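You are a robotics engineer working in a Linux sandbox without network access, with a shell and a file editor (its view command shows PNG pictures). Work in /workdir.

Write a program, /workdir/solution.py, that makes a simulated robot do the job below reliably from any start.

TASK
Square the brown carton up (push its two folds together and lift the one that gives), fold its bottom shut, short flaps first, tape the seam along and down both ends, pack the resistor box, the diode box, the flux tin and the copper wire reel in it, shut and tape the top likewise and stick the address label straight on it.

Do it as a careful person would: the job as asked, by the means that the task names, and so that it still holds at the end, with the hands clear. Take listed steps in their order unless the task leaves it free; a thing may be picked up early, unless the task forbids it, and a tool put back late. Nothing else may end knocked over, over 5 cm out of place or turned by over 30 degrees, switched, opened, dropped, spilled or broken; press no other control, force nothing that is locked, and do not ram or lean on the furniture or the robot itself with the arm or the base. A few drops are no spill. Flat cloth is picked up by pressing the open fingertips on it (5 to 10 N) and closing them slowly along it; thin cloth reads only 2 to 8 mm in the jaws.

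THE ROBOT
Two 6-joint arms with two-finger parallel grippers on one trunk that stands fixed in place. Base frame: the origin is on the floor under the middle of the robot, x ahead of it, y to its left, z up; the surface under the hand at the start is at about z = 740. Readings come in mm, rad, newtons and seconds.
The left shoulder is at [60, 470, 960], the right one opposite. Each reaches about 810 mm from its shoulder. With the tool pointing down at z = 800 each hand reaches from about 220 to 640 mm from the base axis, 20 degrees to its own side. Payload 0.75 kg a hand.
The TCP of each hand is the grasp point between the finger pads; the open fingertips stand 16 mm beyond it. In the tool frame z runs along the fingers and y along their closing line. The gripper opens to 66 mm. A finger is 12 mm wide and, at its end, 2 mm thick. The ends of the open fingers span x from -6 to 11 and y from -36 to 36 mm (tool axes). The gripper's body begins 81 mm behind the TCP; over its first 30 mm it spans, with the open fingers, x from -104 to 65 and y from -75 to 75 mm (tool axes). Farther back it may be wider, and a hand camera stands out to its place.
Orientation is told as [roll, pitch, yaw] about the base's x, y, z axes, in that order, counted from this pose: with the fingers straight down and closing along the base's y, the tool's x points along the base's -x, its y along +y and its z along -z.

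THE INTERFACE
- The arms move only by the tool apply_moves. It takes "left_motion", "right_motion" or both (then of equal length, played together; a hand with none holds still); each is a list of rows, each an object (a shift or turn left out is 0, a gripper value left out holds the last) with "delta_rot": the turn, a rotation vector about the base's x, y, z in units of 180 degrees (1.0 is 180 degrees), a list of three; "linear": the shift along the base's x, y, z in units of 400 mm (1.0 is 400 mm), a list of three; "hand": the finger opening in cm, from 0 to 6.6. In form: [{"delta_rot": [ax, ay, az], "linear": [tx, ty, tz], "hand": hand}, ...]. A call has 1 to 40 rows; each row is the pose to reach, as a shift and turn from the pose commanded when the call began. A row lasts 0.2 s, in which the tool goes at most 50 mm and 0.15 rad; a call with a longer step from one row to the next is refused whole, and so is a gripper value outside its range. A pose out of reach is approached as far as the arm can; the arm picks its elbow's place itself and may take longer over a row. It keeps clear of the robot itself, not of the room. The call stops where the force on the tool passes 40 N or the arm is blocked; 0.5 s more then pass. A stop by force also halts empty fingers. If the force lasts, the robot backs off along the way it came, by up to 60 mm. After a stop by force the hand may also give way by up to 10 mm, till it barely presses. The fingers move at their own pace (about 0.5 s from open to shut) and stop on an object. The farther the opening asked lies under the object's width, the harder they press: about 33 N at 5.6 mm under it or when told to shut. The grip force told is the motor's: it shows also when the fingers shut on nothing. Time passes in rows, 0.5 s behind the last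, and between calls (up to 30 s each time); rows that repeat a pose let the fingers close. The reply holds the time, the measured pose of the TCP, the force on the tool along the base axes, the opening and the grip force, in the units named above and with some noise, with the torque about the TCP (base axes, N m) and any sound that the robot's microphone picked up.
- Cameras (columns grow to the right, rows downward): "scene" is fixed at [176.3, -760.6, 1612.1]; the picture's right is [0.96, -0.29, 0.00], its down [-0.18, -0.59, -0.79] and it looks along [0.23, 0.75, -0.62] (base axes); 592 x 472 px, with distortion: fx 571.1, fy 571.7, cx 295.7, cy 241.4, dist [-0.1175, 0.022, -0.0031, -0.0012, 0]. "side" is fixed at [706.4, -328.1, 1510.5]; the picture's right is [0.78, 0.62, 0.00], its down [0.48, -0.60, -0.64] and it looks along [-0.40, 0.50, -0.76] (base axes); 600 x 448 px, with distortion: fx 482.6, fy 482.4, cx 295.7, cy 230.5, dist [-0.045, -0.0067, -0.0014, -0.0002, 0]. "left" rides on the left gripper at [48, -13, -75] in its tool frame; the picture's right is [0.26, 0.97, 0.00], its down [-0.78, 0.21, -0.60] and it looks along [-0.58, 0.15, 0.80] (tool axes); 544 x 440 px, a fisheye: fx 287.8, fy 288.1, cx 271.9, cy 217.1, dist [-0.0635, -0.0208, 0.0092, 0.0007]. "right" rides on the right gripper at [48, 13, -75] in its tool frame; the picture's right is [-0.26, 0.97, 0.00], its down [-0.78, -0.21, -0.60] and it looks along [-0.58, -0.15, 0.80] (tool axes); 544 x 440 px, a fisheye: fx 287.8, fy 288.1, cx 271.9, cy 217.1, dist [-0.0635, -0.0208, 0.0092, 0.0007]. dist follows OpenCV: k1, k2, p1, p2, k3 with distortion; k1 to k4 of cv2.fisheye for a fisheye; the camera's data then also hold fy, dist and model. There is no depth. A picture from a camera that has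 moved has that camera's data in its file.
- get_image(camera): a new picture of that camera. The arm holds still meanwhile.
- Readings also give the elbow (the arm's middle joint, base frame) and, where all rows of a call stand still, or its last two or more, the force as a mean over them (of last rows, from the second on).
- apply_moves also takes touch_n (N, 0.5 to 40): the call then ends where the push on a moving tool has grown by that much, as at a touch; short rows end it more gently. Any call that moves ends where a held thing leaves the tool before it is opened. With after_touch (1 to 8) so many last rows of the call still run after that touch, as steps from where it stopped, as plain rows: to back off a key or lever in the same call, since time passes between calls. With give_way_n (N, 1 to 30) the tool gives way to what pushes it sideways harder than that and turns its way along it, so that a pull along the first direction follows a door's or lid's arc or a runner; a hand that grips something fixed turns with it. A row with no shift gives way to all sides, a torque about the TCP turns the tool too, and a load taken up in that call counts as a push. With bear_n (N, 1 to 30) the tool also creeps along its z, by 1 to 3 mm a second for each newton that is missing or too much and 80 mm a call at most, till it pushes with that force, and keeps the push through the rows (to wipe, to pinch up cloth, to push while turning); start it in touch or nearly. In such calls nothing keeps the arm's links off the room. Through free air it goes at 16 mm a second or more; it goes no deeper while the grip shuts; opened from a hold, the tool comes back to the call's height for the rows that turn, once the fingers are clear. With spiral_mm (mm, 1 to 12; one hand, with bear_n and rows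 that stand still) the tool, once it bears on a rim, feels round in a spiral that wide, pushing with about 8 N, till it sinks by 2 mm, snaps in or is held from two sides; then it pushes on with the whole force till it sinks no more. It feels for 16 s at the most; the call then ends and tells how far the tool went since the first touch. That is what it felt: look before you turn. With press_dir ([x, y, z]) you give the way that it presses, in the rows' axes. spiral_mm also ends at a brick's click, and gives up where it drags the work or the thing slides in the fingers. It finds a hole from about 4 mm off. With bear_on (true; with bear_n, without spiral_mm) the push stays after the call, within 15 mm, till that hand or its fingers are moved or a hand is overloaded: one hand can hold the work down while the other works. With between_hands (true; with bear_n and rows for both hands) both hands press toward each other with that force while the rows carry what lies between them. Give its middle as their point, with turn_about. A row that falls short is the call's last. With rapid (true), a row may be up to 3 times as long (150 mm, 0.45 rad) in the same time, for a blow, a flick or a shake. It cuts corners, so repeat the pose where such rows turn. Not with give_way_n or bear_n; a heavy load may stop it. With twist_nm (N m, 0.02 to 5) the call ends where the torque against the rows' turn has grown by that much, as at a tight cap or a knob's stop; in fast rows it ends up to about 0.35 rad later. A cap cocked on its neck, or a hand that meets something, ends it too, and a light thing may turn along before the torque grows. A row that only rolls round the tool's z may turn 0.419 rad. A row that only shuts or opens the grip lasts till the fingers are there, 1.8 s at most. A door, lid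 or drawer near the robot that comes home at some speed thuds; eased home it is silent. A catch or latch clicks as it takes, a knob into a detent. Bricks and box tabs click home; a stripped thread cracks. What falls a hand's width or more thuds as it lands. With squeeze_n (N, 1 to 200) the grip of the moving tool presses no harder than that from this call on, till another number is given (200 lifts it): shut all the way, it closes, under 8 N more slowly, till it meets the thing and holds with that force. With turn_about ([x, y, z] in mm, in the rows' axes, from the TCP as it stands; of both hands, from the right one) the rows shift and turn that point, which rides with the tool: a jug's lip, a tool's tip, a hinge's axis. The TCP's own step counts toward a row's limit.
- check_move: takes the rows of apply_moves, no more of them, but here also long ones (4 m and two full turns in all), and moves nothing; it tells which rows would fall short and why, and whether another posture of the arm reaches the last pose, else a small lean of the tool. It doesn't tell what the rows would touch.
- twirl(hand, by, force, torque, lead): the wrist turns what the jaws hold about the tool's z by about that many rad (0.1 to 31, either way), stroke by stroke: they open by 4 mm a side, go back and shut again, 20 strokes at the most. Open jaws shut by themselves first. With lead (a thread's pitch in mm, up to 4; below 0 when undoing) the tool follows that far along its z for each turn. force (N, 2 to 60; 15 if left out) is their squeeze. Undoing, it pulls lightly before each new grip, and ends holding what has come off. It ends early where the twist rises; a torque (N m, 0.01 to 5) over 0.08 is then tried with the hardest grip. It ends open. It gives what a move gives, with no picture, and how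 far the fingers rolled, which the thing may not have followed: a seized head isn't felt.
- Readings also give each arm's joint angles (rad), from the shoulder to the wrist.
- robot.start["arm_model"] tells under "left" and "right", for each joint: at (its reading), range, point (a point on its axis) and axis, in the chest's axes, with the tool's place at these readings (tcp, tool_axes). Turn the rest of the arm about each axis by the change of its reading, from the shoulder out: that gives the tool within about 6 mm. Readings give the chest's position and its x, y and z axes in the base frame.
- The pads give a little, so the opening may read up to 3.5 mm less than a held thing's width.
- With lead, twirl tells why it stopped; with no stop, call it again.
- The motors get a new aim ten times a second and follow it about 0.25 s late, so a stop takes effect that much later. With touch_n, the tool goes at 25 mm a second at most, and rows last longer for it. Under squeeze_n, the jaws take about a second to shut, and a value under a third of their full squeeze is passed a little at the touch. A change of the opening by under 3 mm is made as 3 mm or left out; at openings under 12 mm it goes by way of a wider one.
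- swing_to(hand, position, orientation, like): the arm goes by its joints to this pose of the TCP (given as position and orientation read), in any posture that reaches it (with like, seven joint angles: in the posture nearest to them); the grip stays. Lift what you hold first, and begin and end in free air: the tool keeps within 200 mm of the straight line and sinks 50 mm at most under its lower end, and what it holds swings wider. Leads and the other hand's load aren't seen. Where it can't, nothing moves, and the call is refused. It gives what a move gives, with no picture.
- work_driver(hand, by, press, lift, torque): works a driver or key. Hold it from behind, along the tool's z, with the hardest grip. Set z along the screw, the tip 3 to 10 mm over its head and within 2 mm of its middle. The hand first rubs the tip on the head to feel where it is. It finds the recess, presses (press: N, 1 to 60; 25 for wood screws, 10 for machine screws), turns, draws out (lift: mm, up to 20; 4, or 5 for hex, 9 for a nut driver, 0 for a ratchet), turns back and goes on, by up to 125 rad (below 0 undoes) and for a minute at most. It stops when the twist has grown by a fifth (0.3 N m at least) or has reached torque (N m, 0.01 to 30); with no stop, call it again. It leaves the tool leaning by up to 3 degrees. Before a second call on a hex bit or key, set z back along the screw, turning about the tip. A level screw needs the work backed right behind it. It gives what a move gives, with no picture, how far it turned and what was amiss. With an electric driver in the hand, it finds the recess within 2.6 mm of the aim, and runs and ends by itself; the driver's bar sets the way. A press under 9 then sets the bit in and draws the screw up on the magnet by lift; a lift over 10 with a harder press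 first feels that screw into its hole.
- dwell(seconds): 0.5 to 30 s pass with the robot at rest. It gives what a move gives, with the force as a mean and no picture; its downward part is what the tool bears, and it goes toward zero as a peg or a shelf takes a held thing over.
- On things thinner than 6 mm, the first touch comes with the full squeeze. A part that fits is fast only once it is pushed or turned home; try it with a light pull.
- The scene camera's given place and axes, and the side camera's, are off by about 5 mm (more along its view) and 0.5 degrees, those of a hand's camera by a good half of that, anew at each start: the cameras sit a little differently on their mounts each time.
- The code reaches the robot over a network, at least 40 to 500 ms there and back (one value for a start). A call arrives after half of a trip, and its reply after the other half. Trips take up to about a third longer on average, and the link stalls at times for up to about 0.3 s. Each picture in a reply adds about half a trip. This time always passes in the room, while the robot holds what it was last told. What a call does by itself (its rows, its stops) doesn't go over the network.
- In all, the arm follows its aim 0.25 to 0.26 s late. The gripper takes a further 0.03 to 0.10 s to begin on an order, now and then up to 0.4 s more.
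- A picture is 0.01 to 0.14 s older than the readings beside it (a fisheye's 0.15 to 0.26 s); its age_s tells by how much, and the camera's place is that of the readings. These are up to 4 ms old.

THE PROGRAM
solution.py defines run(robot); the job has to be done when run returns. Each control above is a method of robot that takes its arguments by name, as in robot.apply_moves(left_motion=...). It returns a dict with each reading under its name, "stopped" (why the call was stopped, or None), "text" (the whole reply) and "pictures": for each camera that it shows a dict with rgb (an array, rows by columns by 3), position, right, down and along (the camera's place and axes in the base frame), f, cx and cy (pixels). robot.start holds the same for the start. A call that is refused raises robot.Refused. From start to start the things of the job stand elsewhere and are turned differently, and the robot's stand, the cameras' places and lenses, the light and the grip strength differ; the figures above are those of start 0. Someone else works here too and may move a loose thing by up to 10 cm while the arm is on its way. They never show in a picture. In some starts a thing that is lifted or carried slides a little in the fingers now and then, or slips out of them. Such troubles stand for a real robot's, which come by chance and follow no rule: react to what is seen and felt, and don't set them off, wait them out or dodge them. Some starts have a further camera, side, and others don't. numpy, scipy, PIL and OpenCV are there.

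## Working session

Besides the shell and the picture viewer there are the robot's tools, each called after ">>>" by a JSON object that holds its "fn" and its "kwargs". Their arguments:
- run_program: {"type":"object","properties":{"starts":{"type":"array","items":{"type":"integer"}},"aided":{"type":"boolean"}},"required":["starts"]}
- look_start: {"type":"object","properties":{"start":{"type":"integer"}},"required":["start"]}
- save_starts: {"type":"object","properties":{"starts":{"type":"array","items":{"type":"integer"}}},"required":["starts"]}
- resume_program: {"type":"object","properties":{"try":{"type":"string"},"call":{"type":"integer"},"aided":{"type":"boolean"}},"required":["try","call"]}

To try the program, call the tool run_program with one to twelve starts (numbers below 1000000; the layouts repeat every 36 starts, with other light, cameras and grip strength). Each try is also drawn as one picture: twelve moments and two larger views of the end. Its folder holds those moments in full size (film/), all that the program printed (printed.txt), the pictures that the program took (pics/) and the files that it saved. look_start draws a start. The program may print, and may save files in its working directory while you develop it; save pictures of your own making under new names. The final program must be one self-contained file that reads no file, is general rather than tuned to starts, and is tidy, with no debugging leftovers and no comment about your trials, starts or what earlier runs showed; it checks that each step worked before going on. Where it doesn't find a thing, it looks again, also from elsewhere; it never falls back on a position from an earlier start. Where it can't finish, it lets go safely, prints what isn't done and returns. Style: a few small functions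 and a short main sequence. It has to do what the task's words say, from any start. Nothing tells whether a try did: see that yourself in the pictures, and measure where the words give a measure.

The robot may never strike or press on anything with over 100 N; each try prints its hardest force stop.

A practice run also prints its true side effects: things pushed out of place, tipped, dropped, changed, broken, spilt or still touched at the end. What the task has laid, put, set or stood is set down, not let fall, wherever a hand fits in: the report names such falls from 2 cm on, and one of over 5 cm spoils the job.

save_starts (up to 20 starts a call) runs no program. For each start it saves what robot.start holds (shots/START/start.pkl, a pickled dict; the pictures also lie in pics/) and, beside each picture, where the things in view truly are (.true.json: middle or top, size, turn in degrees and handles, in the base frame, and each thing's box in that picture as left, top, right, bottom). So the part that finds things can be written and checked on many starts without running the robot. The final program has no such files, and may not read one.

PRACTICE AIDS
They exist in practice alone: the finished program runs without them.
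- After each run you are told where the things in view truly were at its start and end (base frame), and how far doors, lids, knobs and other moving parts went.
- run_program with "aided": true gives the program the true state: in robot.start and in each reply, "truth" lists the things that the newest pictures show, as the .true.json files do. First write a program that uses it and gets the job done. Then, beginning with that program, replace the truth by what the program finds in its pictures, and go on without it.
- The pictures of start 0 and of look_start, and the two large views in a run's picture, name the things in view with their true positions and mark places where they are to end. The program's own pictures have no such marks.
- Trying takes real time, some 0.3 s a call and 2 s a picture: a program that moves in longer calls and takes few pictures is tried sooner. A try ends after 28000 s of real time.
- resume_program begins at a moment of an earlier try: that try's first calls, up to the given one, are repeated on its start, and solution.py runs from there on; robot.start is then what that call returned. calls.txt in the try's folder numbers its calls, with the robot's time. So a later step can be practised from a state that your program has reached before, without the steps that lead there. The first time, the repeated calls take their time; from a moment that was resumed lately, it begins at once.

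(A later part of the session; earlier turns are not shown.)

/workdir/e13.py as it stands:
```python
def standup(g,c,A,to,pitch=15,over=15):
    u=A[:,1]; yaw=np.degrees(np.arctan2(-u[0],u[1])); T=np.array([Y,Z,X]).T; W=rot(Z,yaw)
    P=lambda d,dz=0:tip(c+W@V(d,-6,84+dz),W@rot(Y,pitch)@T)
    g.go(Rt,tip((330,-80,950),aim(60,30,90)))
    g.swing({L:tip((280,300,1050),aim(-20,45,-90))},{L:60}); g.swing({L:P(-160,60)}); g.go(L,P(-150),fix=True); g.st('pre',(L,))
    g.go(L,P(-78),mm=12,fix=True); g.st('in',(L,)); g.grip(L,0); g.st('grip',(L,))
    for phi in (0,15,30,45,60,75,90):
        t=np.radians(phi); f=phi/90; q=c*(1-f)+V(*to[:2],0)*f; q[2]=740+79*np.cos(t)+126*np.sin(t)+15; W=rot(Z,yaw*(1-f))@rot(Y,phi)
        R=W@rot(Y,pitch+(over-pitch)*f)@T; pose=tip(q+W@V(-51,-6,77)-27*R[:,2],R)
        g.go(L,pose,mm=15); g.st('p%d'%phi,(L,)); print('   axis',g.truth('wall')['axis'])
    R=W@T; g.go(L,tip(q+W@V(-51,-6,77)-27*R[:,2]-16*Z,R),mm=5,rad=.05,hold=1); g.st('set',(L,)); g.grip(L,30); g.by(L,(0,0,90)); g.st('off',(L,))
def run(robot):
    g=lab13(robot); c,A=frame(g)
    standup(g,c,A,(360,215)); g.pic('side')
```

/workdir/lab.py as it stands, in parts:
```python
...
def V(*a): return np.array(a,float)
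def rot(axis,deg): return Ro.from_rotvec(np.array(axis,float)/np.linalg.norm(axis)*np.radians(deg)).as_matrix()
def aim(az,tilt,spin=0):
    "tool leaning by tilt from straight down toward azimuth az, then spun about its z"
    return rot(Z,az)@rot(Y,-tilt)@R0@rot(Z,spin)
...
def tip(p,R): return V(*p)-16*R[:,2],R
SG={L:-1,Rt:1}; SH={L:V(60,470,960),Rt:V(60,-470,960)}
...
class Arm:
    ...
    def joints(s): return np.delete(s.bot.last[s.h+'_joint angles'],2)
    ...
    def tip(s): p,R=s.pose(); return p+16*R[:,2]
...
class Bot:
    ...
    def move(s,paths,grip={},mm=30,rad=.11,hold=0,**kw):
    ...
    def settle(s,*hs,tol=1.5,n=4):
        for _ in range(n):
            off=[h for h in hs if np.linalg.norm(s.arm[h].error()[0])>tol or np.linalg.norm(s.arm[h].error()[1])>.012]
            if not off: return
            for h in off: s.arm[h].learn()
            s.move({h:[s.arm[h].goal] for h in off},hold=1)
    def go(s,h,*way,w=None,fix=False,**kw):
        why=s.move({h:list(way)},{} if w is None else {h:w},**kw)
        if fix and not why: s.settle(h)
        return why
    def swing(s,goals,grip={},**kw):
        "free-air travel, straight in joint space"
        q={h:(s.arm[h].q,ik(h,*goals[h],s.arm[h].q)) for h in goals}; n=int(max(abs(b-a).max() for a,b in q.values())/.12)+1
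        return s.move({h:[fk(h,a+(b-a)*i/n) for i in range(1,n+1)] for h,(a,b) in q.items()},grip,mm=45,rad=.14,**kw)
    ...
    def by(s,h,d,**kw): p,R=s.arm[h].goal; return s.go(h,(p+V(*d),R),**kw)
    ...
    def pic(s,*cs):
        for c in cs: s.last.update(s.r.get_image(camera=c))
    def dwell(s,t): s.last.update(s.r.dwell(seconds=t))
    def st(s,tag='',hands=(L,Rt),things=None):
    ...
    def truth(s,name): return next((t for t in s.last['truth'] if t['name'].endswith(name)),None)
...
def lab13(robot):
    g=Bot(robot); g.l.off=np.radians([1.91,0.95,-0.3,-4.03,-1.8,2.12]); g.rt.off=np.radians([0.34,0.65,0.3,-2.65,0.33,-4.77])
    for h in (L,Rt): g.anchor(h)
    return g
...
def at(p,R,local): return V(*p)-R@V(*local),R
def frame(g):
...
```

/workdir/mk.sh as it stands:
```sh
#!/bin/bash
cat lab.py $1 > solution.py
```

View /workdir/v/a.png

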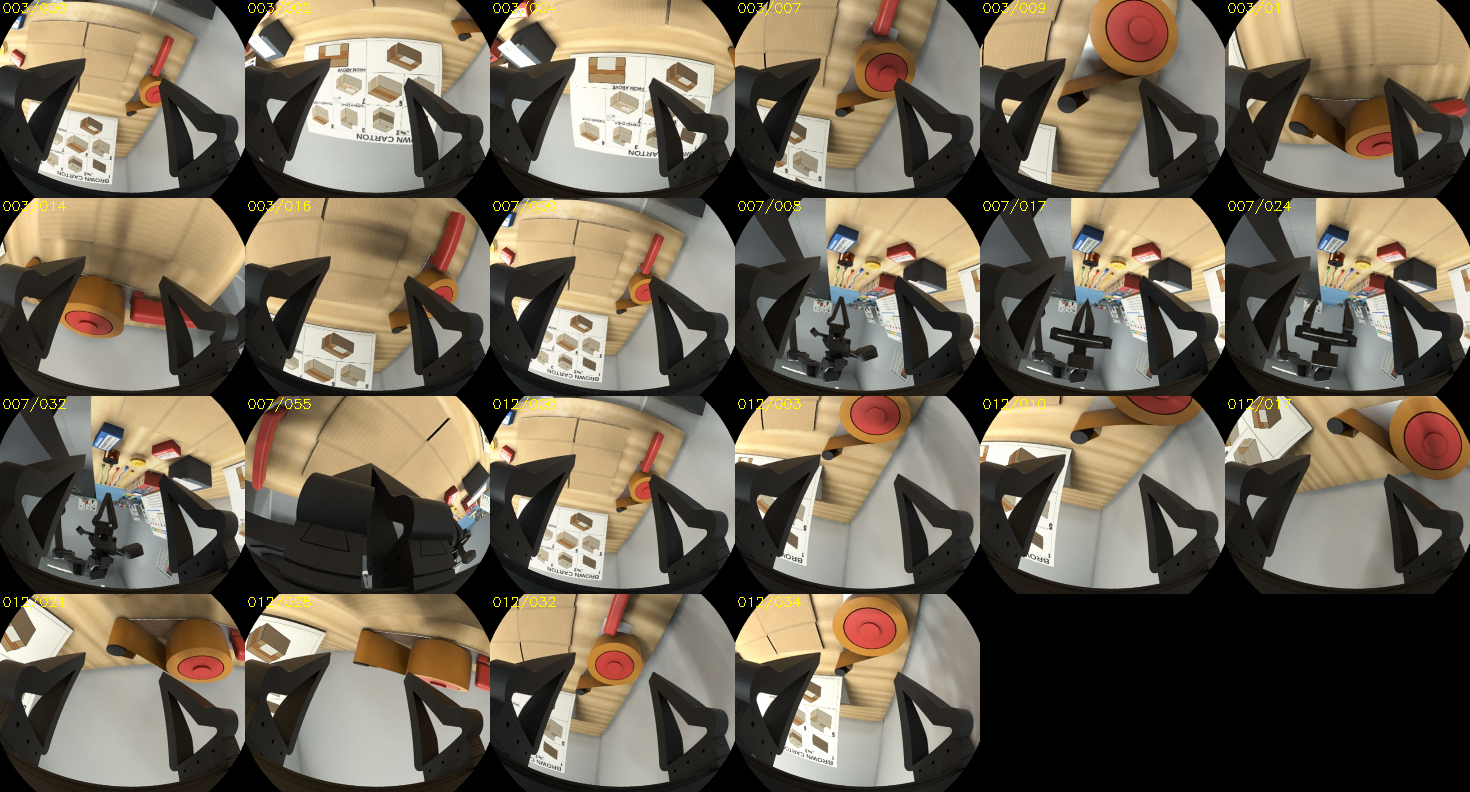

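```bash
cd /workdir; python3 - <<'E'
import cv2,numpy as np
a=cv2.imread('runs/003_start13/pics/009_left.png')[0:290,190:480]; b=cv2.imread('runs/012_start13/pics/017_left.png')[0:200,200:544]; c=cv2.imread('runs/012_start13/pics/021_left.png')[0:200,200:544]
f=lambda i,s:cv2.resize((255*(i/255.)**.7).astype(np.uint8),None,fx=s,fy=s,interpolation=cv2.INTER_CUBIC)
A=f(a,2.5); B=np.vstack([f(b,1.8),f(c,1.8)]); H=min(len(A),len(B)); cv2.imwrite('v/a.png',np.hstack([A[:H],B[:H]]))
E
```

```text
(no output)
```

View /workdir/v/a.png

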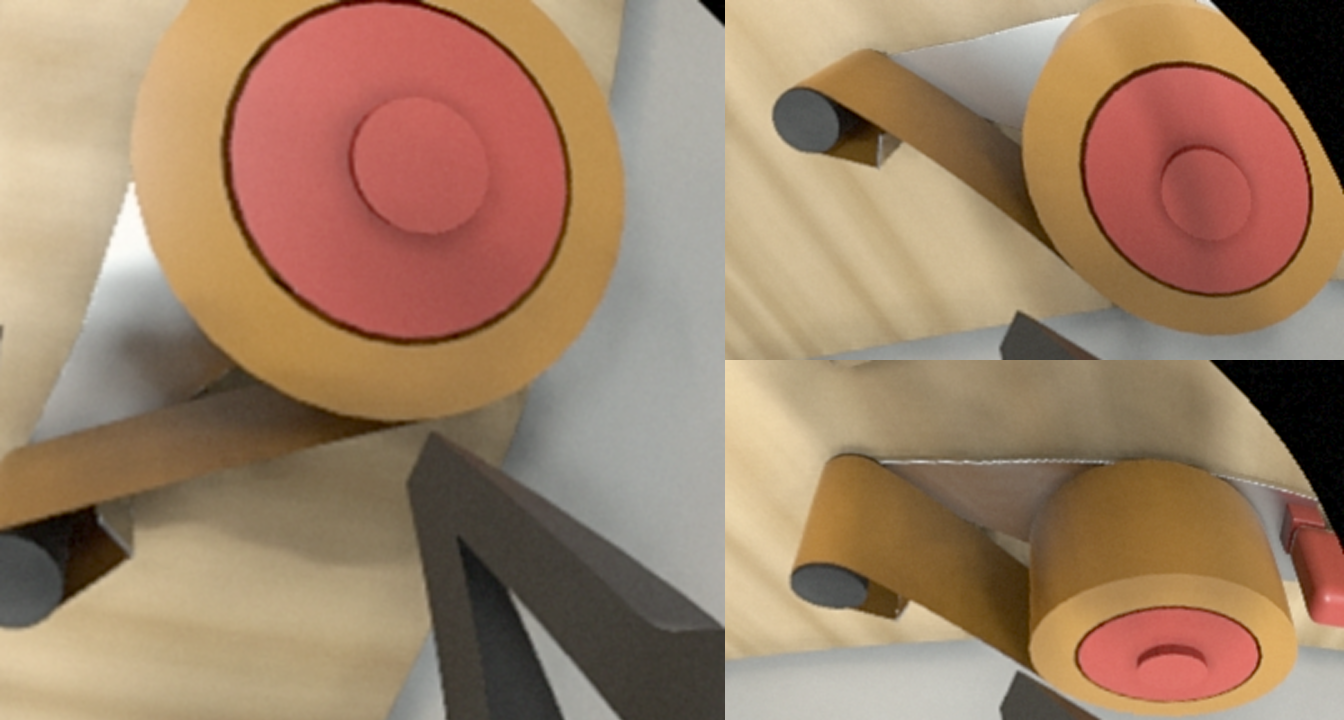

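```bash
cd /workdir; python3 - <<'E'
s=open('e13.py').read().split('def run')[0].replace("; g.st('p%d'%phi,(L,)); print('   axis',g.truth('wall')['axis'])","").replace("; g.st('pre',(L,))","").replace("; g.st('in',(L,))","")
s+='''
def level(g):
    c,A=frame(g); b=g.truth('back wall') or g.truth('front wall'); u=A[:,1]*np.sign(A[1,1]); yaw=np.degrees(np.arctan2(-u[0],u[1])); print('carton',c,round(yaw,1)); return c,rot(Z,yaw)
def shorts(g,c,W,hold=30):
    def P(al,off=5):
        a=np.radians(al); r=np.interp(al,(0,60,135),(62,58,45)); o={}
        for h in (L,Rt):
            n=SG[h]*W[:,1]; R=W@(aim(-90,np.interp(al,(0,90),(40,15)),-90) if h==L else aim(np.interp(al,(0,90),(80,68)),np.interp(al,(0,100),(45,25)),90))
            o[h]=[tip(c-110*n+47*Z+r*(n*np.sin(a)+Z*np.cos(a))+off*(Z*np.sin(a)-n*np.cos(a)),R)]
        return o
    way=lambda A,off=5:{h:[P(a,off)[h][0] for a in A] for h in (L,Rt)}
    g.go(L,(g.l.goal[0]+30*Z,g.l.goal[1]),tip(c+V(0,165,184),aim(-90,40,-90)),w=0)
    g.swing({h:p[0] for h,p in P(0,35).items()},{L:0,Rt:0}); g.move(P(0,15)); g.settle(L,Rt)
    g.move(way((0,20,40,60,75,90,105,120,132,145)),mm=8,hold=1); g.st('in'); g.dwell(hold)
    g.move(way((120,105,90,75,60),8),mm=8)
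    g.move({h:[(g.arm[h].goal[0]+V(0,-60*SG[h],50),g.arm[h].goal[1])] for h in (L,Rt)}); g.st('off')
def longs(g,c,W,yh=-30):
    RR=W@aim(75,50,0); RL=W@aim(-110,30,-110)
    def P(al,off=6,slide=0,lift=0):
        a=np.radians(al); r=np.interp(al,(0,90),(60,52)); d=lambda s,y:c+W@V(s*(75-r*np.sin(a)+off*np.cos(a))+slide*(s<0),y,51+r*np.cos(a)+off*np.sin(a)+lift*(s<0))
        return {L:[tip(d(1,yh+40),RL)],Rt:[at(d(-1,yh),RR,(9,-27,16))]}
    g.swing({h:(p[0][0]+50*Z,p[0][1]) for h,p in P(0,35).items()},{L:0,Rt:50}); g.move(P(0,20)); g.settle(L,Rt); print(g.l.joints(),g.rt.joints())
    for al in (0,20,35,50,70,90): g.move(P(al,5),mm=8,hold=1); g.st('a%d'%al)
    g.move(P(90,4,15,10),mm=8); g.move(P(90,4,50,10),mm=8); g.rt.push=V(0,0,-6); g.move(P(90,4,50),mm=5,hold=1); g.st('over')
    g.by(L,(0,40,60)); g.by(L,(0,120,40)); g.st('left off')
def run(robot):
    g=lab13(robot); c,A=frame(g)
    standup(g,c,A,(368,192)); shorts(g,*level(g)); longs(g,*level(g)); g.pic('side')
'''
open('e18.py','w').write(s)
E
./mk.sh e18.py
```

```text
(no output)
```

>>> {"fn": "resume_program", "kwargs": {"try": "030_start13", "call": 45, "aided": true}}

```text
start 13: the program ran to its end; ended at 197 s after 72 calls; force stops 0; side effects: none; picture: runs/040_start13/film.png
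truly, at the start (base frame, mm): resistor box middle [296.0, 14.0, 755.0], turned 74.0 degrees; brown carton inside top [395.0, 345.0, 818.0], turned -90.0 degrees; diode box middle [450.0, 29.0, 754.0], turned 63.0 degrees; flux tin middle [406.0, -80.0, 753.0], turned -90.0 degrees; copper wire reel middle [320.0, -96.0, 756.0], turned -90.0 degrees; address label middle [545.0, -25.0, 815.0], turned -90.0 degrees; brown carton left bottom flap middle [355.0, 380.0, 748.0], turned to 0.0 degrees (shut 90.0, open 0.0); brown carton front bottom flap middle [351.0, 345.0, 742.0], turned to 0.0 degrees (shut 90.0, open 0.0); brown carton left wall middle [440.0, 380.0, 748.0], turned to 2.0 degrees (shut 90.0, open 0.0); brown carton back bottom flap middle [351.0, 195.0, 751.0], turned to 0.0 degrees (shut 90.0, open 0.0); brown carton right bottom flap middle [355.0, 160.0, 744.0], turned to -0.0 degrees (shut 90.0, open 0.0); red tape gun middle [443.0, 550.0, 769.0], turned 0.0 degrees; brown carton left top flap middle [525.0, 380.0, 748.0], turned to 0.0 degrees (shut 90.0, open 0.0); black banana plug middle [329.0, -191.0, 746.0], turned 90.0 degrees; brown carton front top flap middle [529.0, 345.0, 742.0], turned to 0.0 degrees (shut 90.0, open 0.0); brown carton back wall middle [440.0, 195.0, 751.0], turned to 178.0 degrees (shut 90.0, open 0.0)
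truly, at the end (base frame, mm): brown carton middle [316.0, 148.0, 866.0], turned -13.0 degrees; resistor box middle [296.0, 14.0, 755.0], turned 74.0 degrees; brown carton inside top [333.0, 223.0, 911.0], turned -13.0 degrees; diode box middle [450.0, 29.0, 754.0], turned 63.0 degrees; flux tin middle [406.0, -80.0, 753.0], turned -90.0 degrees; copper wire reel middle [320.0, -96.0, 756.0], turned -90.0 degrees; address label middle [545.0, -25.0, 815.0], turned -90.0 degrees; brown carton front bottom flap middle [316.0, 148.0, 955.0], turned to 0.6 degrees (shut 90.0, open 0.0); brown carton left bottom flap middle [265.0, 224.0, 951.0], turned to 1.2 degrees (shut 90.0, open 0.0); brown carton right bottom flap middle [481.0, 173.0, 951.0], turned to 1.0 degrees (shut 90.0, open 0.0); brown carton back bottom flap middle [430.0, 249.0, 955.0], turned to 0.2 degrees (shut 90.0, open 0.0); brown carton left wall middle [265.0, 225.0, 866.0], turned to 53.4 degrees (shut 90.0, open 0.0); brown carton right wall middle [482.0, 173.0, 866.0], turned to 53.4 degrees (shut 90.0, open 0.0); brown carton front top flap middle [316.0, 148.0, 778.0], turned to 0.1 degrees (shut 90.0, open 0.0); brown carton back wall middle [430.0, 249.0, 866.0], turned to 126.6 degrees (shut 90.0, open 0.0); brown carton left top flap middle [265.0, 225.0, 782.0], turned to 0.0 degrees (shut 90.0, open 0.0)
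truly, parts that move: brown carton left bottom flap turns from 90 (shut) to 0 (open) degrees: 0 at the start, 0 to 1.5 on the way, 1.2 at the end; brown carton front bottom flap turns from 90 (shut) to 0 (open) degrees: 0 at the start, -0.5 to 0.6 on the way, 0.6 at the end; brown carton left wall turns from 90 (shut) to 0 (open) degrees: 2 at the start, 2 to 85.1 on the way, 53.4 at the end; brown carton back bottom flap turns from 90 (shut) to 0 (open) degrees: 0 at the start, -9 to 0.5 on the way, 0.2 at the end; brown carton right bottom flap turns from 90 (shut) to 0 (open) degrees: -0 at the start, -0 to 1 on the way, 1 at the end; brown carton left top flap turns from 90 (shut) to 0 (open) degrees: 0 at the start, 0 to 0 on the way, 0 at the end; brown carton front top flap turns from 90 (shut) to 0 (open) degrees: 0 at the start, 0 to 0.2 on the way, 0.1 at the end; brown carton back wall turns from 90 (shut) to 0 (open) degrees: 178 at the start, 94.9 to 178 on the way, 126.6 at the end
1   0.18  0.84  1.66] [ 0.79  0.97  0.36  0.95  1.9  -1.5 ]
STOP right hand out of reach, approached as far as the arm can: row 1 (row 1: the arm is stretched; short by 6.0 mm and 0.0 rad)
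a0 t172 |l 389,300,1009 e0,0,0 F4,-1,1 w0 |r 322,25,1010 e0,0,4 F0,1,-2 w51 | [carton 316,148,866 y-13.0 t90] bt1 lb1 lw53@265,225,866 rb1 rw53@482,173,866
STOP right hand out of reach, approached as far as the arm can: row 1 (row 1: the arm is stretched; short by 11.0 mm and 0.017 rad)
a20 t174 |l 388,296,1007 e0,0,1 F5,-1,1 w0 |r 322,25,1010 e0,0,0 F-1,-1,-2 w51 | [carton 316,148,866 y-13.0 t90] bt1 lb1 lw53@265,225,866 rb1 rw53@482,173,866
STOP right hand out of reach, approached as far as the arm can: row 1 (row 1: the arm is stretched; short by 10.0 mm and 0.017 rad)
a35 t177 |l 387,292,1006 e0,1,0 F2,0,0 w0 |r 322,27,1013 e0,0,0 F4,3,-1 w51 | [carton 316,148,866 y-13.0 t90] bt1 lb1 lw53@265,225,866 rb1 rw53@482,173,866
STOP right hand out of reach, approached as far as the arm can: row 1 (row 1: the arm is stretched; short by 12.0 mm and 0.017 rad)
a50 t180 |l 387,288,1004 e0,0,0 F3,-2,0 w0 |r 321,27,1012 e1,0,3 F1,1,-2 w51 | [carton 316,148,866 y-13.0 t90] bt1 lb1 lw53@265,225,866 rb1 rw53@482,173,866
STOP right hand out of reach, approached as far as the arm can: row 1 (row 1: the arm is stretched; short by 11.0 mm and 0.017 rad)
a70 t183 |l 385,284,1002 e0,0,1 F1,1,0 w0 |r 325,30,1011 e-1,-1,-5 F2,2,0 w51 | [carton 316,148,866 y-13.0 t90] bt1 lb1 lw53@265,225,866 rb1 rw53@482,173,866
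STOP right hand out of reach, approached as far as the arm can: row 1 (row 1: the arm is stretched; short by 8.0 mm and 0.0 rad)
a90 t186 |l 385,280,1000 e0,0,0 F1,-1,0 w0 |r 324,30,1007 e-1,-1,0 F1,2,-3 w51 | [carton 316,148,866 y-13.0 t90] bt1 lb1 lw53@265,225,866 rb1 rw53@482,173,866
STOP right hand out of reach, approached as far as the arm can: row 1 (row 1: the arm is stretched; short by 8.0 mm and 0.017 rad)
STOP right hand out of reach, approached as far as the arm can: row 1 (row 1: the arm is stretched; short by 8.0 mm and 0.017 rad)
STOP right hand out of reach, approached as far as the arm can: row 1 (row 1: the arm is stretched; short by 11.0 mm and 0.017 rad)
over t194 |l 384,271,995 e0,0,0 F2,0,0 w0 |r 323,31,998 e0,0,-4 F1,2,1 w51 | [carton 316,148,866 y-13.0 t90] bt1 lb1 lw53@265,225,866 rb1 rw53@482,173,866
left off t197 |l 386,431,1095 e-2,0,0 F-2,-2,-3 w0 |r 323,32,994 e0,-1,1 F5,5,0 w51 | [carton 316,148,866 y-13.0 t90] lb1 lw53@265,225,866 rb1 rw53@482,173,866
```

```bash
cd /workdir; head -12 runs/040_start13/printed.txt | cut -c1-220; echo; head -24 runs/035_start13/printed.txt | cut -c1-200; cat runs/040_start13/calls.txt | sed -n 44,70p | tr '\n' ';'
```

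```text
STOP stopped in row 25 (left hand): the arm was blocked (upper arm on something outside); the commanded pose is now the measured one
grip t90 |l 303,220,902 e0,-1,0 F0,-2,4 w3 | [carton 376,223,744 y-96.0 t3] bb-6 lw85@392,327,821 rw85@367,105,821
set t101 |l 444,187,946 e1,-1,-3 F7,-4,3 w2 | [carton 287,199,866 y-89.0 t90] lw83@362,305,866 rw83@366,81,866
off t104 |l 445,186,1032 e0,0,1 F-7,5,-4 w30 | [carton 287,199,866 y-89.0 t90] lw83@362,305,866 rw83@365,81,866
carton [363.5 193.  866. ] 0.8
in t121 |l 372,267,893 e-9,5,-14 F4,-1,23 w0 |r 366,117,890 e-1,-4,-11 F6,12,4 w0 | [carton 301,158,866 y-25.0 t90] bb-8 lb1 lw42@273,231,866 rb1 rw42@473,133,866
off t156 |l 365,318,997 e-2,-1,2 F0,0,-3 w0 |r 364,71,998 e0,-2,1 F5,8,2 w0 | [carton 316,148,866 y-13.0 t90] bt1 lb1 lw53@265,225,866 rb1 rw53@482,173,866
carton [373.5 199.  866. ] 76.5
UNREACH right [ 329.35   26.98 1020.83] [ 0.82  1.01  0.27  0.87  1.9  -1.25]
UNREACH right [ 328.71   23.92 1021.57] [ 0.81  1.01  0.26  0.88  1.92 -1.31]
UNREACH right [ 328.07   20.86 1022.3 ] [ 0.81  1.03  0.23  0.9   1.94 -1.37]
UNREACH right [ 327.5    17.55 1022.97] [ 0.8   1.03  0.24  0.92  1.96 -1.44]

STOP stopped in row 26 (left hand): the arm was blocked (upper arm on something outside); the commanded pose is now the measured one
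pre t82 |l 230,226,904 e1,0,-1 F-1,-2,1 w60 | [carton 381,222,742 y-96.0 t0] lw85@393,327,819 rw85@368,105,818
in t84 |l 302,218,903 e0,1,0 F-1,3,2 w60 | [carton 381,222,742 y-96.0 t0] lw85@393,327,819 rw85@368,105,818
grip t85 |l 302,217,903 e0,1,0 F0,2,0 w3 | [carton 376,223,745 y-96.0 t3] bb-7 lw84@392,327,821 rw84@368,105,821
p0 t86 |l 303,217,919 e0,1,0 F0,-2,-4 w3 | [carton 363,225,756 y-96.0 t8] bb-4 lw84@386,328,832 rw84@361,105,831
   axis [-0.98, 0.11, 0.14]
p15 t88 |l 324,215,964 e0,0,1 F0,0,-4 w2 | [carton 335,229,791 y-95.0 t24] bb-4 lw84@376,330,861 rw84@355,108,860
   axis [-0.91, 0.08, 0.41]
p30 t90 |l 347,211,994 e1,0,3 F-1,2,-4 w2 | [carton 302,229,827 y-94.0 t43] bb-1 lw84@362,330,882 rw84@345,107,883
   axis [-0.73, 0.06, 0.68]
p45 t91 |l 375,209,1013 e0,0,1 F-3,4,-3 w2 | [carton 286,228,862 y-93.0 t58] bb-1 lw84@357,330,903 rw84@345,106,904
   axis [-0.53, 0.04, 0.84]
p60 t92 |l 400,209,1011 e1,-1,1 F-5,3,-3 w2 | [carton 274,227,889 y-92.0 t73] bb-1 lw84@351,330,910 rw84@344,106,912
   axis [-0.3, 0.02, 0.95]
p75 t94 |l 424,208,993 e1,0,0 F-6,4,-4 w2 | [carton 270,225,906 y-91.0 t87] bb-1 lw84@347,328,909 rw84@345,105,911
   axis [-0.04, 0.01, 1.0]
p90 t95 |l 443,210,958 e1,-1,0 F-6,3,-4 w2 | [carton 270,224,912 y-89.0 t102] bb-2 lw84@344,329,896 rw84@346,105,898
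   axis [0.21, 0.01, 0.98]
set t97 |l 436,209,946 e1,0,-3 F5,-4,4 w2 | [carton 278,223,869 y-89.0 t91] bb1 lw84@352,328,868 rw84@356,104,868
off t100 |l 436,209,1033 e1,0,0 F-4,3,-3 w30 | [carton 273,222,866 y-89.0 t90] bb1 lw84@348,328,866 rw84@352,104,866
44 63.5 s apply_moves;45 63.7 s get_image;46 64.7 s swing_to;47 65.6 s swing_to;48 67.0 s apply_moves;49 72.7 s apply_moves;50 73.6 s swing_to;51 80.1 s apply_moves;52 81.4 s apply_moves;53 82.5 s apply_moves;54 83.6 s apply_moves;55 84.7 s apply_moves;56 86.7 s apply_moves;57 87.8 s apply_moves;58 89.5 s apply_moves;59 90.6 s apply_moves;60 92.1 s apply_moves;61 93.5 s apply_moves;62 94.9 s apply_moves;63 96.2 s apply_moves;64 97.5 s apply_moves;65 98.8 s apply_moves;66 100.9 s apply_moves;67 102.4 s apply_moves;68 103.9 s apply_moves;69 107.9 s apply_moves;70 110.0 s apply_moves;
```

View /workdir/runs/040_start13/film.png

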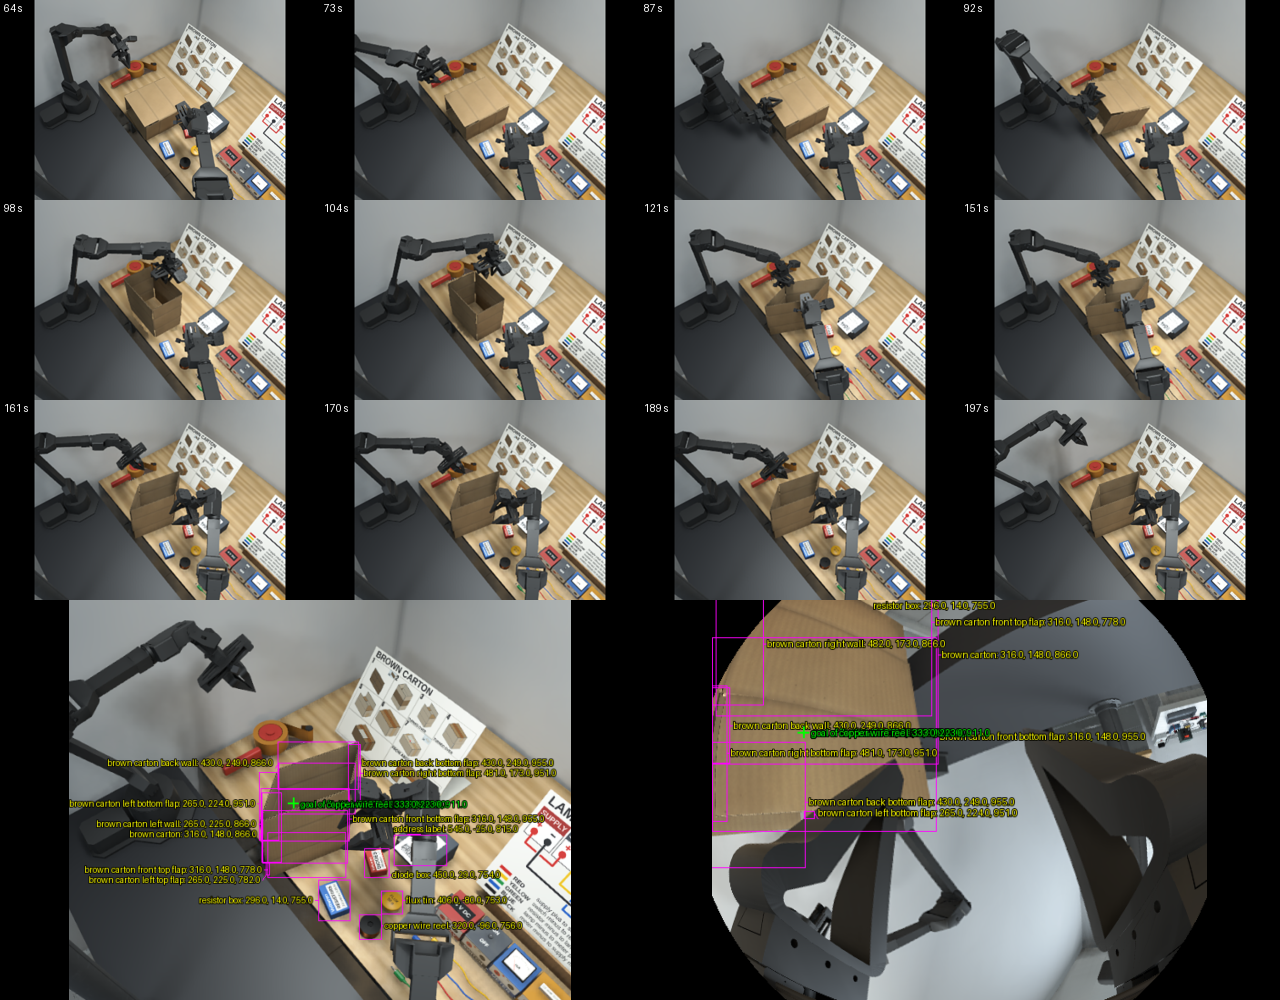

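```bash
cd /workdir; python3 - <<'E'
s=open('e18.py').read()
s=s.replace("g.move(P(0,15)); g.settle(L,Rt)\n    g.move(way((0,20,40,60,75,90,105,120,132,145)),mm=8,hold=1); g.st('in'); g.dwell(hold)","g.st('sw'); g.move(P(0,15)); g.settle(L,Rt); g.st('pre')\n    for al in (0,5,10,20,30,40): g.move(P(al),mm=8,hold=1); g.st('a%d'%al)\n    return")
s=s.split('def run')[0]+'''def run(robot):
    g=lab13(robot); shorts(g,*level(g))
'''
open('e19.py','w').write(s)
E
./mk.sh e19.py
```

```text
(no output)
```

>>> {"fn": "resume_program", "kwargs": {"try": "040_start13", "call": 68, "aided": true}}

```text
start 13: the program ran to its end; ended at 122 s after 13 calls; force stops 0; side effects: pc carton left bottom is still touched; pc carton right bottom is still touched; picture: runs/041_start13/film.png
truly, at the start (base frame, mm): resistor box middle [296.0, 14.0, 755.0], turned 74.0 degrees; brown carton inside top [395.0, 345.0, 818.0], turned -90.0 degrees; diode box middle [450.0, 29.0, 754.0], turned 63.0 degrees; flux tin middle [406.0, -80.0, 753.0], turned -90.0 degrees; copper wire reel middle [320.0, -96.0, 756.0], turned -90.0 degrees; address label middle [545.0, -25.0, 815.0], turned -90.0 degrees; brown carton left bottom flap middle [355.0, 380.0, 748.0], turned to 0.0 degrees (shut 90.0, open 0.0); brown carton front bottom flap middle [351.0, 345.0, 742.0], turned to 0.0 degrees (shut 90.0, open 0.0); brown carton left wall middle [440.0, 380.0, 748.0], turned to 2.0 degrees (shut 90.0, open 0.0); brown carton back bottom flap middle [351.0, 195.0, 751.0], turned to 0.0 degrees (shut 90.0, open 0.0); brown carton right bottom flap middle [355.0, 160.0, 744.0], turned to -0.0 degrees (shut 90.0, open 0.0); red tape gun middle [443.0, 550.0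, 769.0], turned 0.0 degrees; brown carton left top flap middle [525.0, 380.0, 748.0], turned to 0.0 degrees (shut 90.0, open 0.0); black banana plug middle [329.0, -191.0, 746.0], turned 90.0 degrees; brown carton front top flap middle [529.0, 345.0, 742.0], turned to 0.0 degrees (shut 90.0, open 0.0); brown carton back wall middle [440.0, 195.0, 751.0], turned to 178.0 degrees (shut 90.0, open 0.0)
truly, at the end (base frame, mm): brown carton middle [288.0, 201.0, 866.0], turned -89.0 degrees; resistor box middle [296.0, 14.0, 755.0], turned 74.0 degrees; brown carton inside top [365.0, 202.0, 911.0], turned -89.0 degrees; diode box middle [450.0, 29.0, 754.0], turned 63.0 degrees; flux tin middle [406.0, -80.0, 753.0], turned -90.0 degrees; copper wire reel middle [320.0, -96.0, 756.0], turned -90.0 degrees; address label middle [545.0, -25.0, 815.0], turned -90.0 degrees; brown carton right bottom flap middle [369.0, 105.0, 944.0], turned to 36.6 degrees (shut 90.0, open 0.0); brown carton left bottom flap middle [361.0, 283.0, 944.0], turned to 36.0 degrees (shut 90.0, open 0.0); brown carton front bottom flap middle [287.0, 201.0, 955.0], turned to -1.7 degrees (shut 90.0, open 0.0); brown carton back bottom flap middle [442.0, 187.0, 955.0], turned to -1.8 degrees (shut 90.0, open 0.0); brown carton right wall middle [367.0, 82.0, 866.0], turned to 83.5 degrees (shut 90.0, open 0.0); brown carton left wall middle [363.0, 306.0, 866.0], turned to 83.5 degrees (shut 90.0, open 0.0); brown carton back wall middle [441.0, 187.0, 866.0], turned to 96.5 degrees (shut 90.0, open 0.0); brown carton right top flap middle [366.0, 82.0, 782.0], turned to -0.0 degrees (shut 90.0, open 0.0); brown carton left top flap middle [363.0, 306.0, 782.0], turned to 0.0 degrees (shut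 90.0, open 0.0)
truly, parts that move: brown carton left bottom flap turns from 90 (shut) to 0 (open) degrees: 0 at the start, 0 to 36 on the way, 36 at the end; brown carton front bottom flap turns from 90 (shut) to 0 (open) degrees: 0 at the start, -1.7 to 0.5 on the way, -1.7 at the end; brown carton left wall turns from 90 (shut) to 0 (open) degrees: 2 at the start, 2 to 85.1 on the way, 83.5 at the end; brown carton back bottom flap turns from 90 (shut) to 0 (open) degrees: 0 at the start, -6.9 to 0.5 on the way, -1.8 at the end; brown carton right bottom flap turns from 90 (shut) to 0 (open) degrees: -0 at the start, -0 to 36.6 on the way, 36.6 at the end; brown carton left top flap turns from 90 (shut) to 0 (open) degrees: 0 at the start, 0 to 0 on the way, 0 at the end; brown carton front top flap turns from 90 (shut) to 0 (open) degrees: 0 at the start, 0 to 0 on the way, 0 at the end; brown carton back wall turns from 90 (shut) to 0 (open) degrees: 178 at the start, 94.9 to 178 on the way, 96.5 at the end
carton [363.5 193.  866. ] 0.8
sw t112 |l 361,337,975 e1,1,0 F2,1,2 w0 |r 365,47,974 e0,1,1 F-5,-5,-1 w0 | [carton 287,199,866 y-89.0 t90] lw83@362,305,866 rw83@365,81,866
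pre t115 |l 361,317,975 e1,1,0 F4,0,-1 w0 |r 366,67,975 e0,1,0 F-4,-6,-1 w0 | [carton 287,199,866 y-89.0 t90] lw83@362,305,866 rw83@365,81,866
a0 t116 |l 362,308,975 e0,0,0 F4,0,0 w0 |r 366,76,976 e-1,2,-1 F-4,-7,-2 w0 | [carton 287,201,866 y-89.0 t90] lb1 lw83@362,306,866 rb1 rw83@365,82,866
a5 t117 |l 361,303,974 e1,-1,1 F0,2,-2 w0 |r 367,81,975 e-2,2,0 F-5,-8,0 w0 | [carton 288,201,866 y-89.0 t90] lb5 lw83@362,306,866 rb5 rw83@366,82,866
a10 t118 |l 362,299,974 e0,-2,0 F-2,4,0 w0 |r 368,86,975 e-3,3,0 F-5,-10,0 w0 | [carton 288,201,866 y-89.0 t90] lb9 lw83@362,306,866 rb10 rw83@367,82,866
a20 t120 |l 362,290,972 e0,-3,0 F-5,6,0 w0 |r 368,95,974 e-3,4,-2 F-4,-12,0 w0 | [carton 288,201,866 y-89.0 t90] lb17 lw83@363,306,866 rb18 rw83@367,82,866
a30 t121 |l 363,280,968 e0,-2,0 F-5,5,0 w0 |r 369,105,971 e-4,4,-3 F-5,-13,0 w0 | [carton 288,201,866 y-89.0 t90] lb26 lw83@363,306,866 rb27 rw83@367,82,866
a40 t122 |l 362,271,962 e0,-2,-1 F-5,5,2 w0 |r 370,114,965 e-5,3,-3 F-4,-14,-1 w0 | [carton 288,201,866 y-89.0 t90] bb-1 fb-1 lb36 lw83@363,306,866 rb36 rw83@367,82,866
```

```bash
cd /workdir; python3 - <<'E'
s=open('e18.py').read()
s=s.replace("g.move(P(0,15)); g.settle(L,Rt)\n    g.move(way((0,20,40,60,75,90,105,120,132,145)),mm=8,hold=1); g.st('in'); g.dwell(hold)","g.move(P(0,15)); g.settle(L,Rt); g.st('pre')\n    g.move(way((0,20,40)),mm=8,hold=1); g.st('40')\n    if g.truth('right bottom flap')['now']<20: raise SystemExit\n    g.move(way((60,75,90,105,120,132,145)),mm=8,hold=1); g.st('in'); g.dwell(hold)")
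s=s.replace("c,A=frame(g)\n    standup(g,c,A,(368,192)); ","")
open('e19.py','w').write(s)
E
./mk.sh e19.py; tail -3 e19.py
```

```text
    g.by(L,(0,40,60)); g.by(L,(0,120,40)); g.st('left off')
def run(robot):
    g=lab13(robot); shorts(g,*level(g)); longs(g,*level(g)); g.pic('side')
```

>>> {"fn": "resume_program", "kwargs": {"try": "040_start13", "call": 68, "aided": true}}

```text
start 13: the program ran to its end; ended at 195 s after 36 calls; force stops 0; side effects: pc carton front bottom is still touched; picture: runs/042_start13/film.png
truly, at the start (base frame, mm): resistor box middle [296.0, 14.0, 755.0], turned 74.0 degrees; brown carton inside top [395.0, 345.0, 818.0], turned -90.0 degrees; diode box middle [450.0, 29.0, 754.0], turned 63.0 degrees; flux tin middle [406.0, -80.0, 753.0], turned -90.0 degrees; copper wire reel middle [320.0, -96.0, 756.0], turned -90.0 degrees; address label middle [545.0, -25.0, 815.0], turned -90.0 degrees; brown carton left bottom flap middle [355.0, 380.0, 748.0], turned to 0.0 degrees (shut 90.0, open 0.0); brown carton front bottom flap middle [351.0, 345.0, 742.0], turned to 0.0 degrees (shut 90.0, open 0.0); brown carton left wall middle [440.0, 380.0, 748.0], turned to 2.0 degrees (shut 90.0, open 0.0); brown carton back bottom flap middle [351.0, 195.0, 751.0], turned to 0.0 degrees (shut 90.0, open 0.0); brown carton right bottom flap middle [355.0, 160.0, 744.0], turned to -0.0 degrees (shut 90.0, open 0.0); red tape gun middle [443.0, 550.0, 769.0], turned 0.0 degrees; brown carton left top flap middle [525.0, 380.0, 748.0], turned to 0.0 degrees (shut 90.0, open 0.0); black banana plug middle [329.0, -191.0, 746.0], turned 90.0 degrees; brown carton front top flap middle [529.0, 345.0, 742.0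], turned to 0.0 degrees (shut 90.0, open 0.0); brown carton back wall middle [440.0, 195.0, 751.0], turned to 178.0 degrees (shut 90.0, open 0.0)
truly, at the end (base frame, mm): brown carton middle [243.0, 242.0, 867.0], turned -74.0 degrees; resistor box middle [296.0, 14.0, 755.0], turned 74.0 degrees; brown carton inside top [316.0, 264.0, 911.0], turned -74.0 degrees; diode box middle [450.0, 29.0, 754.0], turned 63.0 degrees; flux tin middle [406.0, -80.0, 753.0], turned -90.0 degrees; copper wire reel middle [320.0, -96.0, 756.0], turned -90.0 degrees; address label middle [545.0, -25.0, 815.0], turned -90.0 degrees; brown carton front bottom flap middle [253.0, 245.0, 954.0], turned to 15.5 degrees (shut 90.0, open 0.0); brown carton right bottom flap middle [339.0, 190.0, 923.0], turned to 75.1 degrees (shut 90.0, open 0.0); brown carton back bottom flap middle [391.0, 282.0, 955.0], turned to 1.4 degrees (shut 90.0, open 0.0); brown carton left bottom flap middle [296.0, 333.0, 917.0], turned to 84.4 degrees (shut 90.0, open 0.0); brown carton right wall middle [348.0, 155.0, 867.0], turned to 88.6 degrees (shut 90.0, open 0.0); brown carton left wall middle [286.0, 369.0, 867.0], turned to 88.6 degrees (shut 90.0, open 0.0); brown carton back wall middle [391.0, 282.0, 866.0], turned to 91.4 degrees (shut 90.0, open 0.0); brown carton front top flap middle [242.0, 242.0, 778.0], turned to -0.4 degrees (shut 90.0, open 0.0); brown carton right top flap middle [348.0, 154.0, 782.0], turned to -0.0 degrees (shut 90.0, open 0.0)
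truly, parts that move: brown carton left bottom flap turns from 90 (shut) to 0 (open) degrees: 0 at the start, 0 to 134 on the way, 84.4 at the end; brown carton front bottom flap turns from 90 (shut) to 0 (open) degrees: 0 at the start, -1.5 to 17.4 on the way, 15.5 at the end; brown carton left wall turns from 90 (shut) to 0 (open) degrees: 2 at the start, 2 to 89.8 on the way, 88.6 at the end; brown carton back bottom flap turns from 90 (shut) to 0 (open) degrees: 0 at the start, -1.6 to 10 on the way, 1.4 at the end; brown carton right bottom flap turns from 90 (shut) to 0 (open) degrees: -0 at the start, -0 to 123.4 on the way, 75.1 at the end; brown carton left top flap turns from 90 (shut) to 0 (open) degrees: 0 at the start, 0 to 0 on the way, 0 at the end; brown carton front top flap turns from 90 (shut) to 0 (open) degrees: 0 at the start, -0.4 to 3 on the way, -0.4 at the end; brown carton back wall turns from 90 (shut) to 0 (open) degrees: 178 at the start, 90.2 to 178 on the way, 91.4 at the end
0 F5,0,-1 w0 |r 366,67,975 e0,1,0 F-4,-6,-1 w0 | [carton 287,199,866 y-89.0 t90] lw83@362,305,866 rw83@365,81,866
40 t117 |l 364,272,963 e-1,-3,-1 F-6,5,0 w0 |r 371,113,966 e-6,5,-4 F-5,-13,0 w0 | [carton 289,201,866 y-89.0 t90] bb-1 fb-1 lb35 lw83@364,306,866 rb35 rw83@367,82,866
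in t121 |l 361,269,883 e1,4,-4 F1,-3,5 w0 |r 362,118,891 e2,-4,-12 F6,15,3 w0 | [carton 287,200,866 y-90.0 t90] bb-1 fb-1 lb128 lw87@364,309,866 rb123 rw87@364,85,866
off t157 |l 362,318,997 e0,-1,2 F0,0,-3 w0 |r 365,67,999 e0,2,0 F5,8,1 w0 | [carton 287,201,866 y-90.0 t90] bb-1 fb-1 lb80 lw87@363,310,866 rb74 rw87@364,86,866
carton [363.5 198.  866. ] 0.3
[0.32 0.37 1.36 0.6  1.44 0.23] [1.28 0.57 1.17 0.07 0.51 0.03]
a0 t168 |l 446,208,976 e-3,0,1 F8,-2,1 w0 |r 257,180,983 e2,0,1 F-4,-10,-2 w50 | [carton 279,201,866 y-84.0 t90] bb1 fb1 ft1 lb80 lw87@345,317,866 rb74 rw87@366,94,866
a20 t170 |l 431,212,975 e-8,-4,-2 F13,-2,2 w0 |r 264,184,982 e15,-4,-2 F-10,-11,1 w49 | [carton 273,205,866 y-83.0 t90] bb10 fb10 ft1 lb80 lw89@335,325,866 rb74 rw89@364,103,866
a35 t171 |l 426,216,972 e-15,-8,-5 F21,1,3 w0 |r 262,189,981 e30,-8,-8 F-16,-14,6 w48 | [carton 265,208,866 y-79.0 t90] bb8 fb12 ft1 lb80 lw89@319,333,866 rb74 rw89@363,113,866
a50 t172 |l 421,220,963 e-21,-12,-6 F27,1,4 w0 |r 256,196,980 e46,-16,-17 F-23,-14,6 w46 | [carton 258,217,866 y-80.0 t90] bb8 fb14 ft1 lb81 lw89@314,339,866 rb75 rw89@353,119,866
a70 t174 |l 417,222,950 e-26,-14,-10 F33,3,5 w0 |r 250,202,980 e61,-21,-32 F-25,-13,17 w46 | [carton 251,222,866 y-78.0 t90] bb8 bt-1 fb14 ft3 lb81 lw89@304,346,866 rb75 rw89@349,127,866
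a90 t175 |l 415,223,932 e-27,-15,-10 F30,6,6 w0 |r 246,206,979 e69,-25,-50 F-25,-10,27 w46 | [carton 246,226,866 y-78.0 t90] bb8 bt-2 fb15 lb81 lw89@299,350,866 rb76 rw89@344,131,866
STOP stopped in row 3 (right hand): the arm was blocked (hand on something outside); the commanded pose is now the measured one
STOP stopped in row 16 (right hand): the arm was blocked (hand on something outside); the commanded pose is now the measured one
STOP stopped in row 24 (right hand): the arm was blocked (hand on something outside); the commanded pose is now the measured one
over t192 |l 419,231,929 e-1,-1,0 F-1,2,-2 w0 |r 243,222,982 e0,0,0 F0,2,1 w50 | [carton 242,242,866 y-74.0 t90] bb5 fb16 lb84 lw88@286,369,866 rb75 rw88@347,154,866
left off t194 |l 419,388,1029 e-1,2,0 F0,1,-3 w0 |r 243,222,983 e1,0,-1 F1,5,0 w51 | [carton 243,242,867 y-74.0 t90] bb1 fb15 lb84 lw88@286,369,867 rb75 rw88@348,155,867
```

```bash
cd /workdir; sed -n 67,78p runs/040_start13/calls.txt | tr '\n' ';'; echo; sed -n 67,82p runs/042_start13/calls.txt | tr '\n' ';'; cat > e20.py <<'E'
def run(robot):
    g=Bot(robot); g.pic('side'); g.st('now'); print(g.l.joints(),g.rt.joints())
E
./mk.sh e20.py
```

```text
67 102.4 s apply_moves;68 103.9 s apply_moves;69 107.9 s apply_moves;70 110.0 s apply_moves;71 110.9 s apply_moves;72 112.0 s apply_moves;73 113.1 s apply_moves;74 114.2 s apply_moves;75 115.2 s apply_moves;76 120.7 s apply_moves;77 151.4 s dwell;78 154.3 s apply_moves;
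67 102.4 s apply_moves;68 103.9 s apply_moves;69 104.8 s swing_to;70 105.6 s swing_to;71 109.7 s apply_moves;72 111.8 s apply_moves;73 112.7 s apply_moves;74 113.8 s apply_moves;75 114.9 s apply_moves;76 117.4 s apply_moves;77 121.4 s apply_moves;78 152.0 s dwell;79 155.1 s apply_moves;80 156.6 s apply_moves;81 161.7 s apply_moves;82 162.8 s apply_moves;
```

>>> {"fn": "resume_program", "kwargs": {"try": "040_start13", "call": 72, "aided": true}}

```text
start 13: the program ran to its end; ended at 112 s after 1 calls; force stops 0; side effects: none; picture: runs/043_start13/film.png
truly, at the start (base frame, mm): resistor box middle [296.0, 14.0, 755.0], turned 74.0 degrees; brown carton inside top [395.0, 345.0, 818.0], turned -90.0 degrees; diode box middle [450.0, 29.0, 754.0], turned 63.0 degrees; flux tin middle [406.0, -80.0, 753.0], turned -90.0 degrees; copper wire reel middle [320.0, -96.0, 756.0], turned -90.0 degrees; address label middle [545.0, -25.0, 815.0], turned -90.0 degrees; brown carton left bottom flap middle [355.0, 380.0, 748.0], turned to 0.0 degrees (shut 90.0, open 0.0); brown carton front bottom flap middle [351.0, 345.0, 742.0], turned to 0.0 degrees (shut 90.0, open 0.0); brown carton left wall middle [440.0, 380.0, 748.0], turned to 2.0 degrees (shut 90.0, open 0.0); brown carton back bottom flap middle [351.0, 195.0, 751.0], turned to 0.0 degrees (shut 90.0, open 0.0); brown carton right bottom flap middle [355.0, 160.0, 744.0], turned to -0.0 degrees (shut 90.0, open 0.0); red tape gun middle [443.0, 550.0, 769.0], turned 0.0 degrees; brown carton left top flap middle [525.0, 380.0, 748.0], turned to 0.0 degrees (shut 90.0, open 0.0); black banana plug middle [329.0, -191.0, 746.0], turned 90.0 degrees; brown carton front top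 flap middle [529.0, 345.0, 742.0], turned to 0.0 degrees (shut 90.0, open 0.0); brown carton back wall middle [440.0, 195.0, 751.0], turned to 178.0 degrees (shut 90.0, open 0.0)
truly, at the end (base frame, mm): brown carton middle [287.0, 199.0, 866.0], turned -89.0 degrees; resistor box middle [296.0, 14.0, 755.0], turned 74.0 degrees; brown carton inside top [364.0, 201.0, 911.0], turned -89.0 degrees; diode box middle [450.0, 29.0, 754.0], turned 63.0 degrees; flux tin middle [406.0, -80.0, 753.0], turned -90.0 degrees; copper wire reel middle [320.0, -96.0, 756.0], turned -90.0 degrees; address label middle [545.0, -25.0, 815.0], turned -90.0 degrees; brown carton right bottom flap middle [365.0, 81.0, 951.0], turned to -0.0 degrees (shut 90.0, open 0.0); brown carton left bottom flap middle [362.0, 305.0, 951.0], turned to 0.0 degrees (shut 90.0, open 0.0); brown carton right wall middle [365.0, 81.0, 866.0], turned to 83.8 degrees (shut 90.0, open 0.0); brown carton left wall middle [362.0, 305.0, 866.0], turned to 83.8 degrees (shut 90.0, open 0.0); brown carton back bottom flap middle [440.0, 186.0, 955.0], turned to 0.5 degrees (shut 90.0, open 0.0); brown carton front bottom flap middle [287.0, 199.0, 955.0], turned to 0.5 degrees (shut 90.0, open 0.0); brown carton back wall middle [440.0, 186.0, 866.0], turned to 96.2 degrees (shut 90.0, open 0.0); brown carton right top flap middle [365.0, 81.0, 782.0], turned to -0.0 degrees (shut 90.0, open 0.0); brown carton left top flap middle [362.0, 305.0, 782.0], turned to 0.0 degrees (shut 90.0, open 0.0)
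truly, parts that move: brown carton left bottom flap turns from 90 (shut) to 0 (open) degrees: 0 at the start, 0 to 0 on the way, 0 at the end; brown carton front bottom flap turns from 90 (shut) to 0 (open) degrees: 0 at the start, 0 to 0.5 on the way, 0.5 at the end; brown carton left wall turns from 90 (shut) to 0 (open) degrees: 2 at the start, 2 to 83.8 on the way, 83.8 at the end; brown carton back bottom flap turns from 90 (shut) to 0 (open) degrees: 0 at the start, 0 to 0.5 on the way, 0.5 at the end; brown carton right bottom flap turns from 90 (shut) to 0 (open) degrees: -0 at the start, -0 to -0 on the way, -0 at the end; brown carton left top flap turns from 90 (shut) to 0 (open) degrees: 0 at the start, 0 to 0 on the way, 0 at the end; brown carton front top flap turns from 90 (shut) to 0 (open) degrees: 0 at the start, 0 to 0 on the way, 0 at the end; brown carton back wall turns from 90 (shut) to 0 (open) degrees: 178 at the start, 96.2 to 178 on the way, 96.2 at the end
now t112 |l 365,316,991 e0,0,0 F0,0,-4 w0 |r 366,71,983 e0,0,0 F6,6,0 w0 | [carton 287,199,866 y-89.0 t90] lw83@362,305,866 rw83@365,81,866
[ 0.01 -0.12  2.11  0.83  1.24 -0.28] [0.94 0.46 1.35 0.59 0.66 0.87]
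```

```bash
cd /workdir; cat > e20.py <<'E'
def run(robot):
    g=Bot(robot); g.l.off=np.radians([1.91,0.95,-0.3,-4.03,-1.8,2.12]); g.rt.off=np.radians([0.34,0.65,0.3,-2.65,0.33,-4.77]); g.pic('side'); g.st('now'); print(g.l.joints(),g.rt.joints())
E
./mk.sh e20.py; ls runs/040_start13 runs/040_start13/film
```

```text
runs/040_start13:
calls.txt
film
film.png
pics
printed.txt
solution.py

runs/040_start13/film:
00_64s.png
01_73s.png
02_87s.png
03_92s.png
04_98s.png
05_104s.png
06_121s.png
07_151s.png
08_161s.png
09_170s.png
10_189s.png
11_197s.png
```

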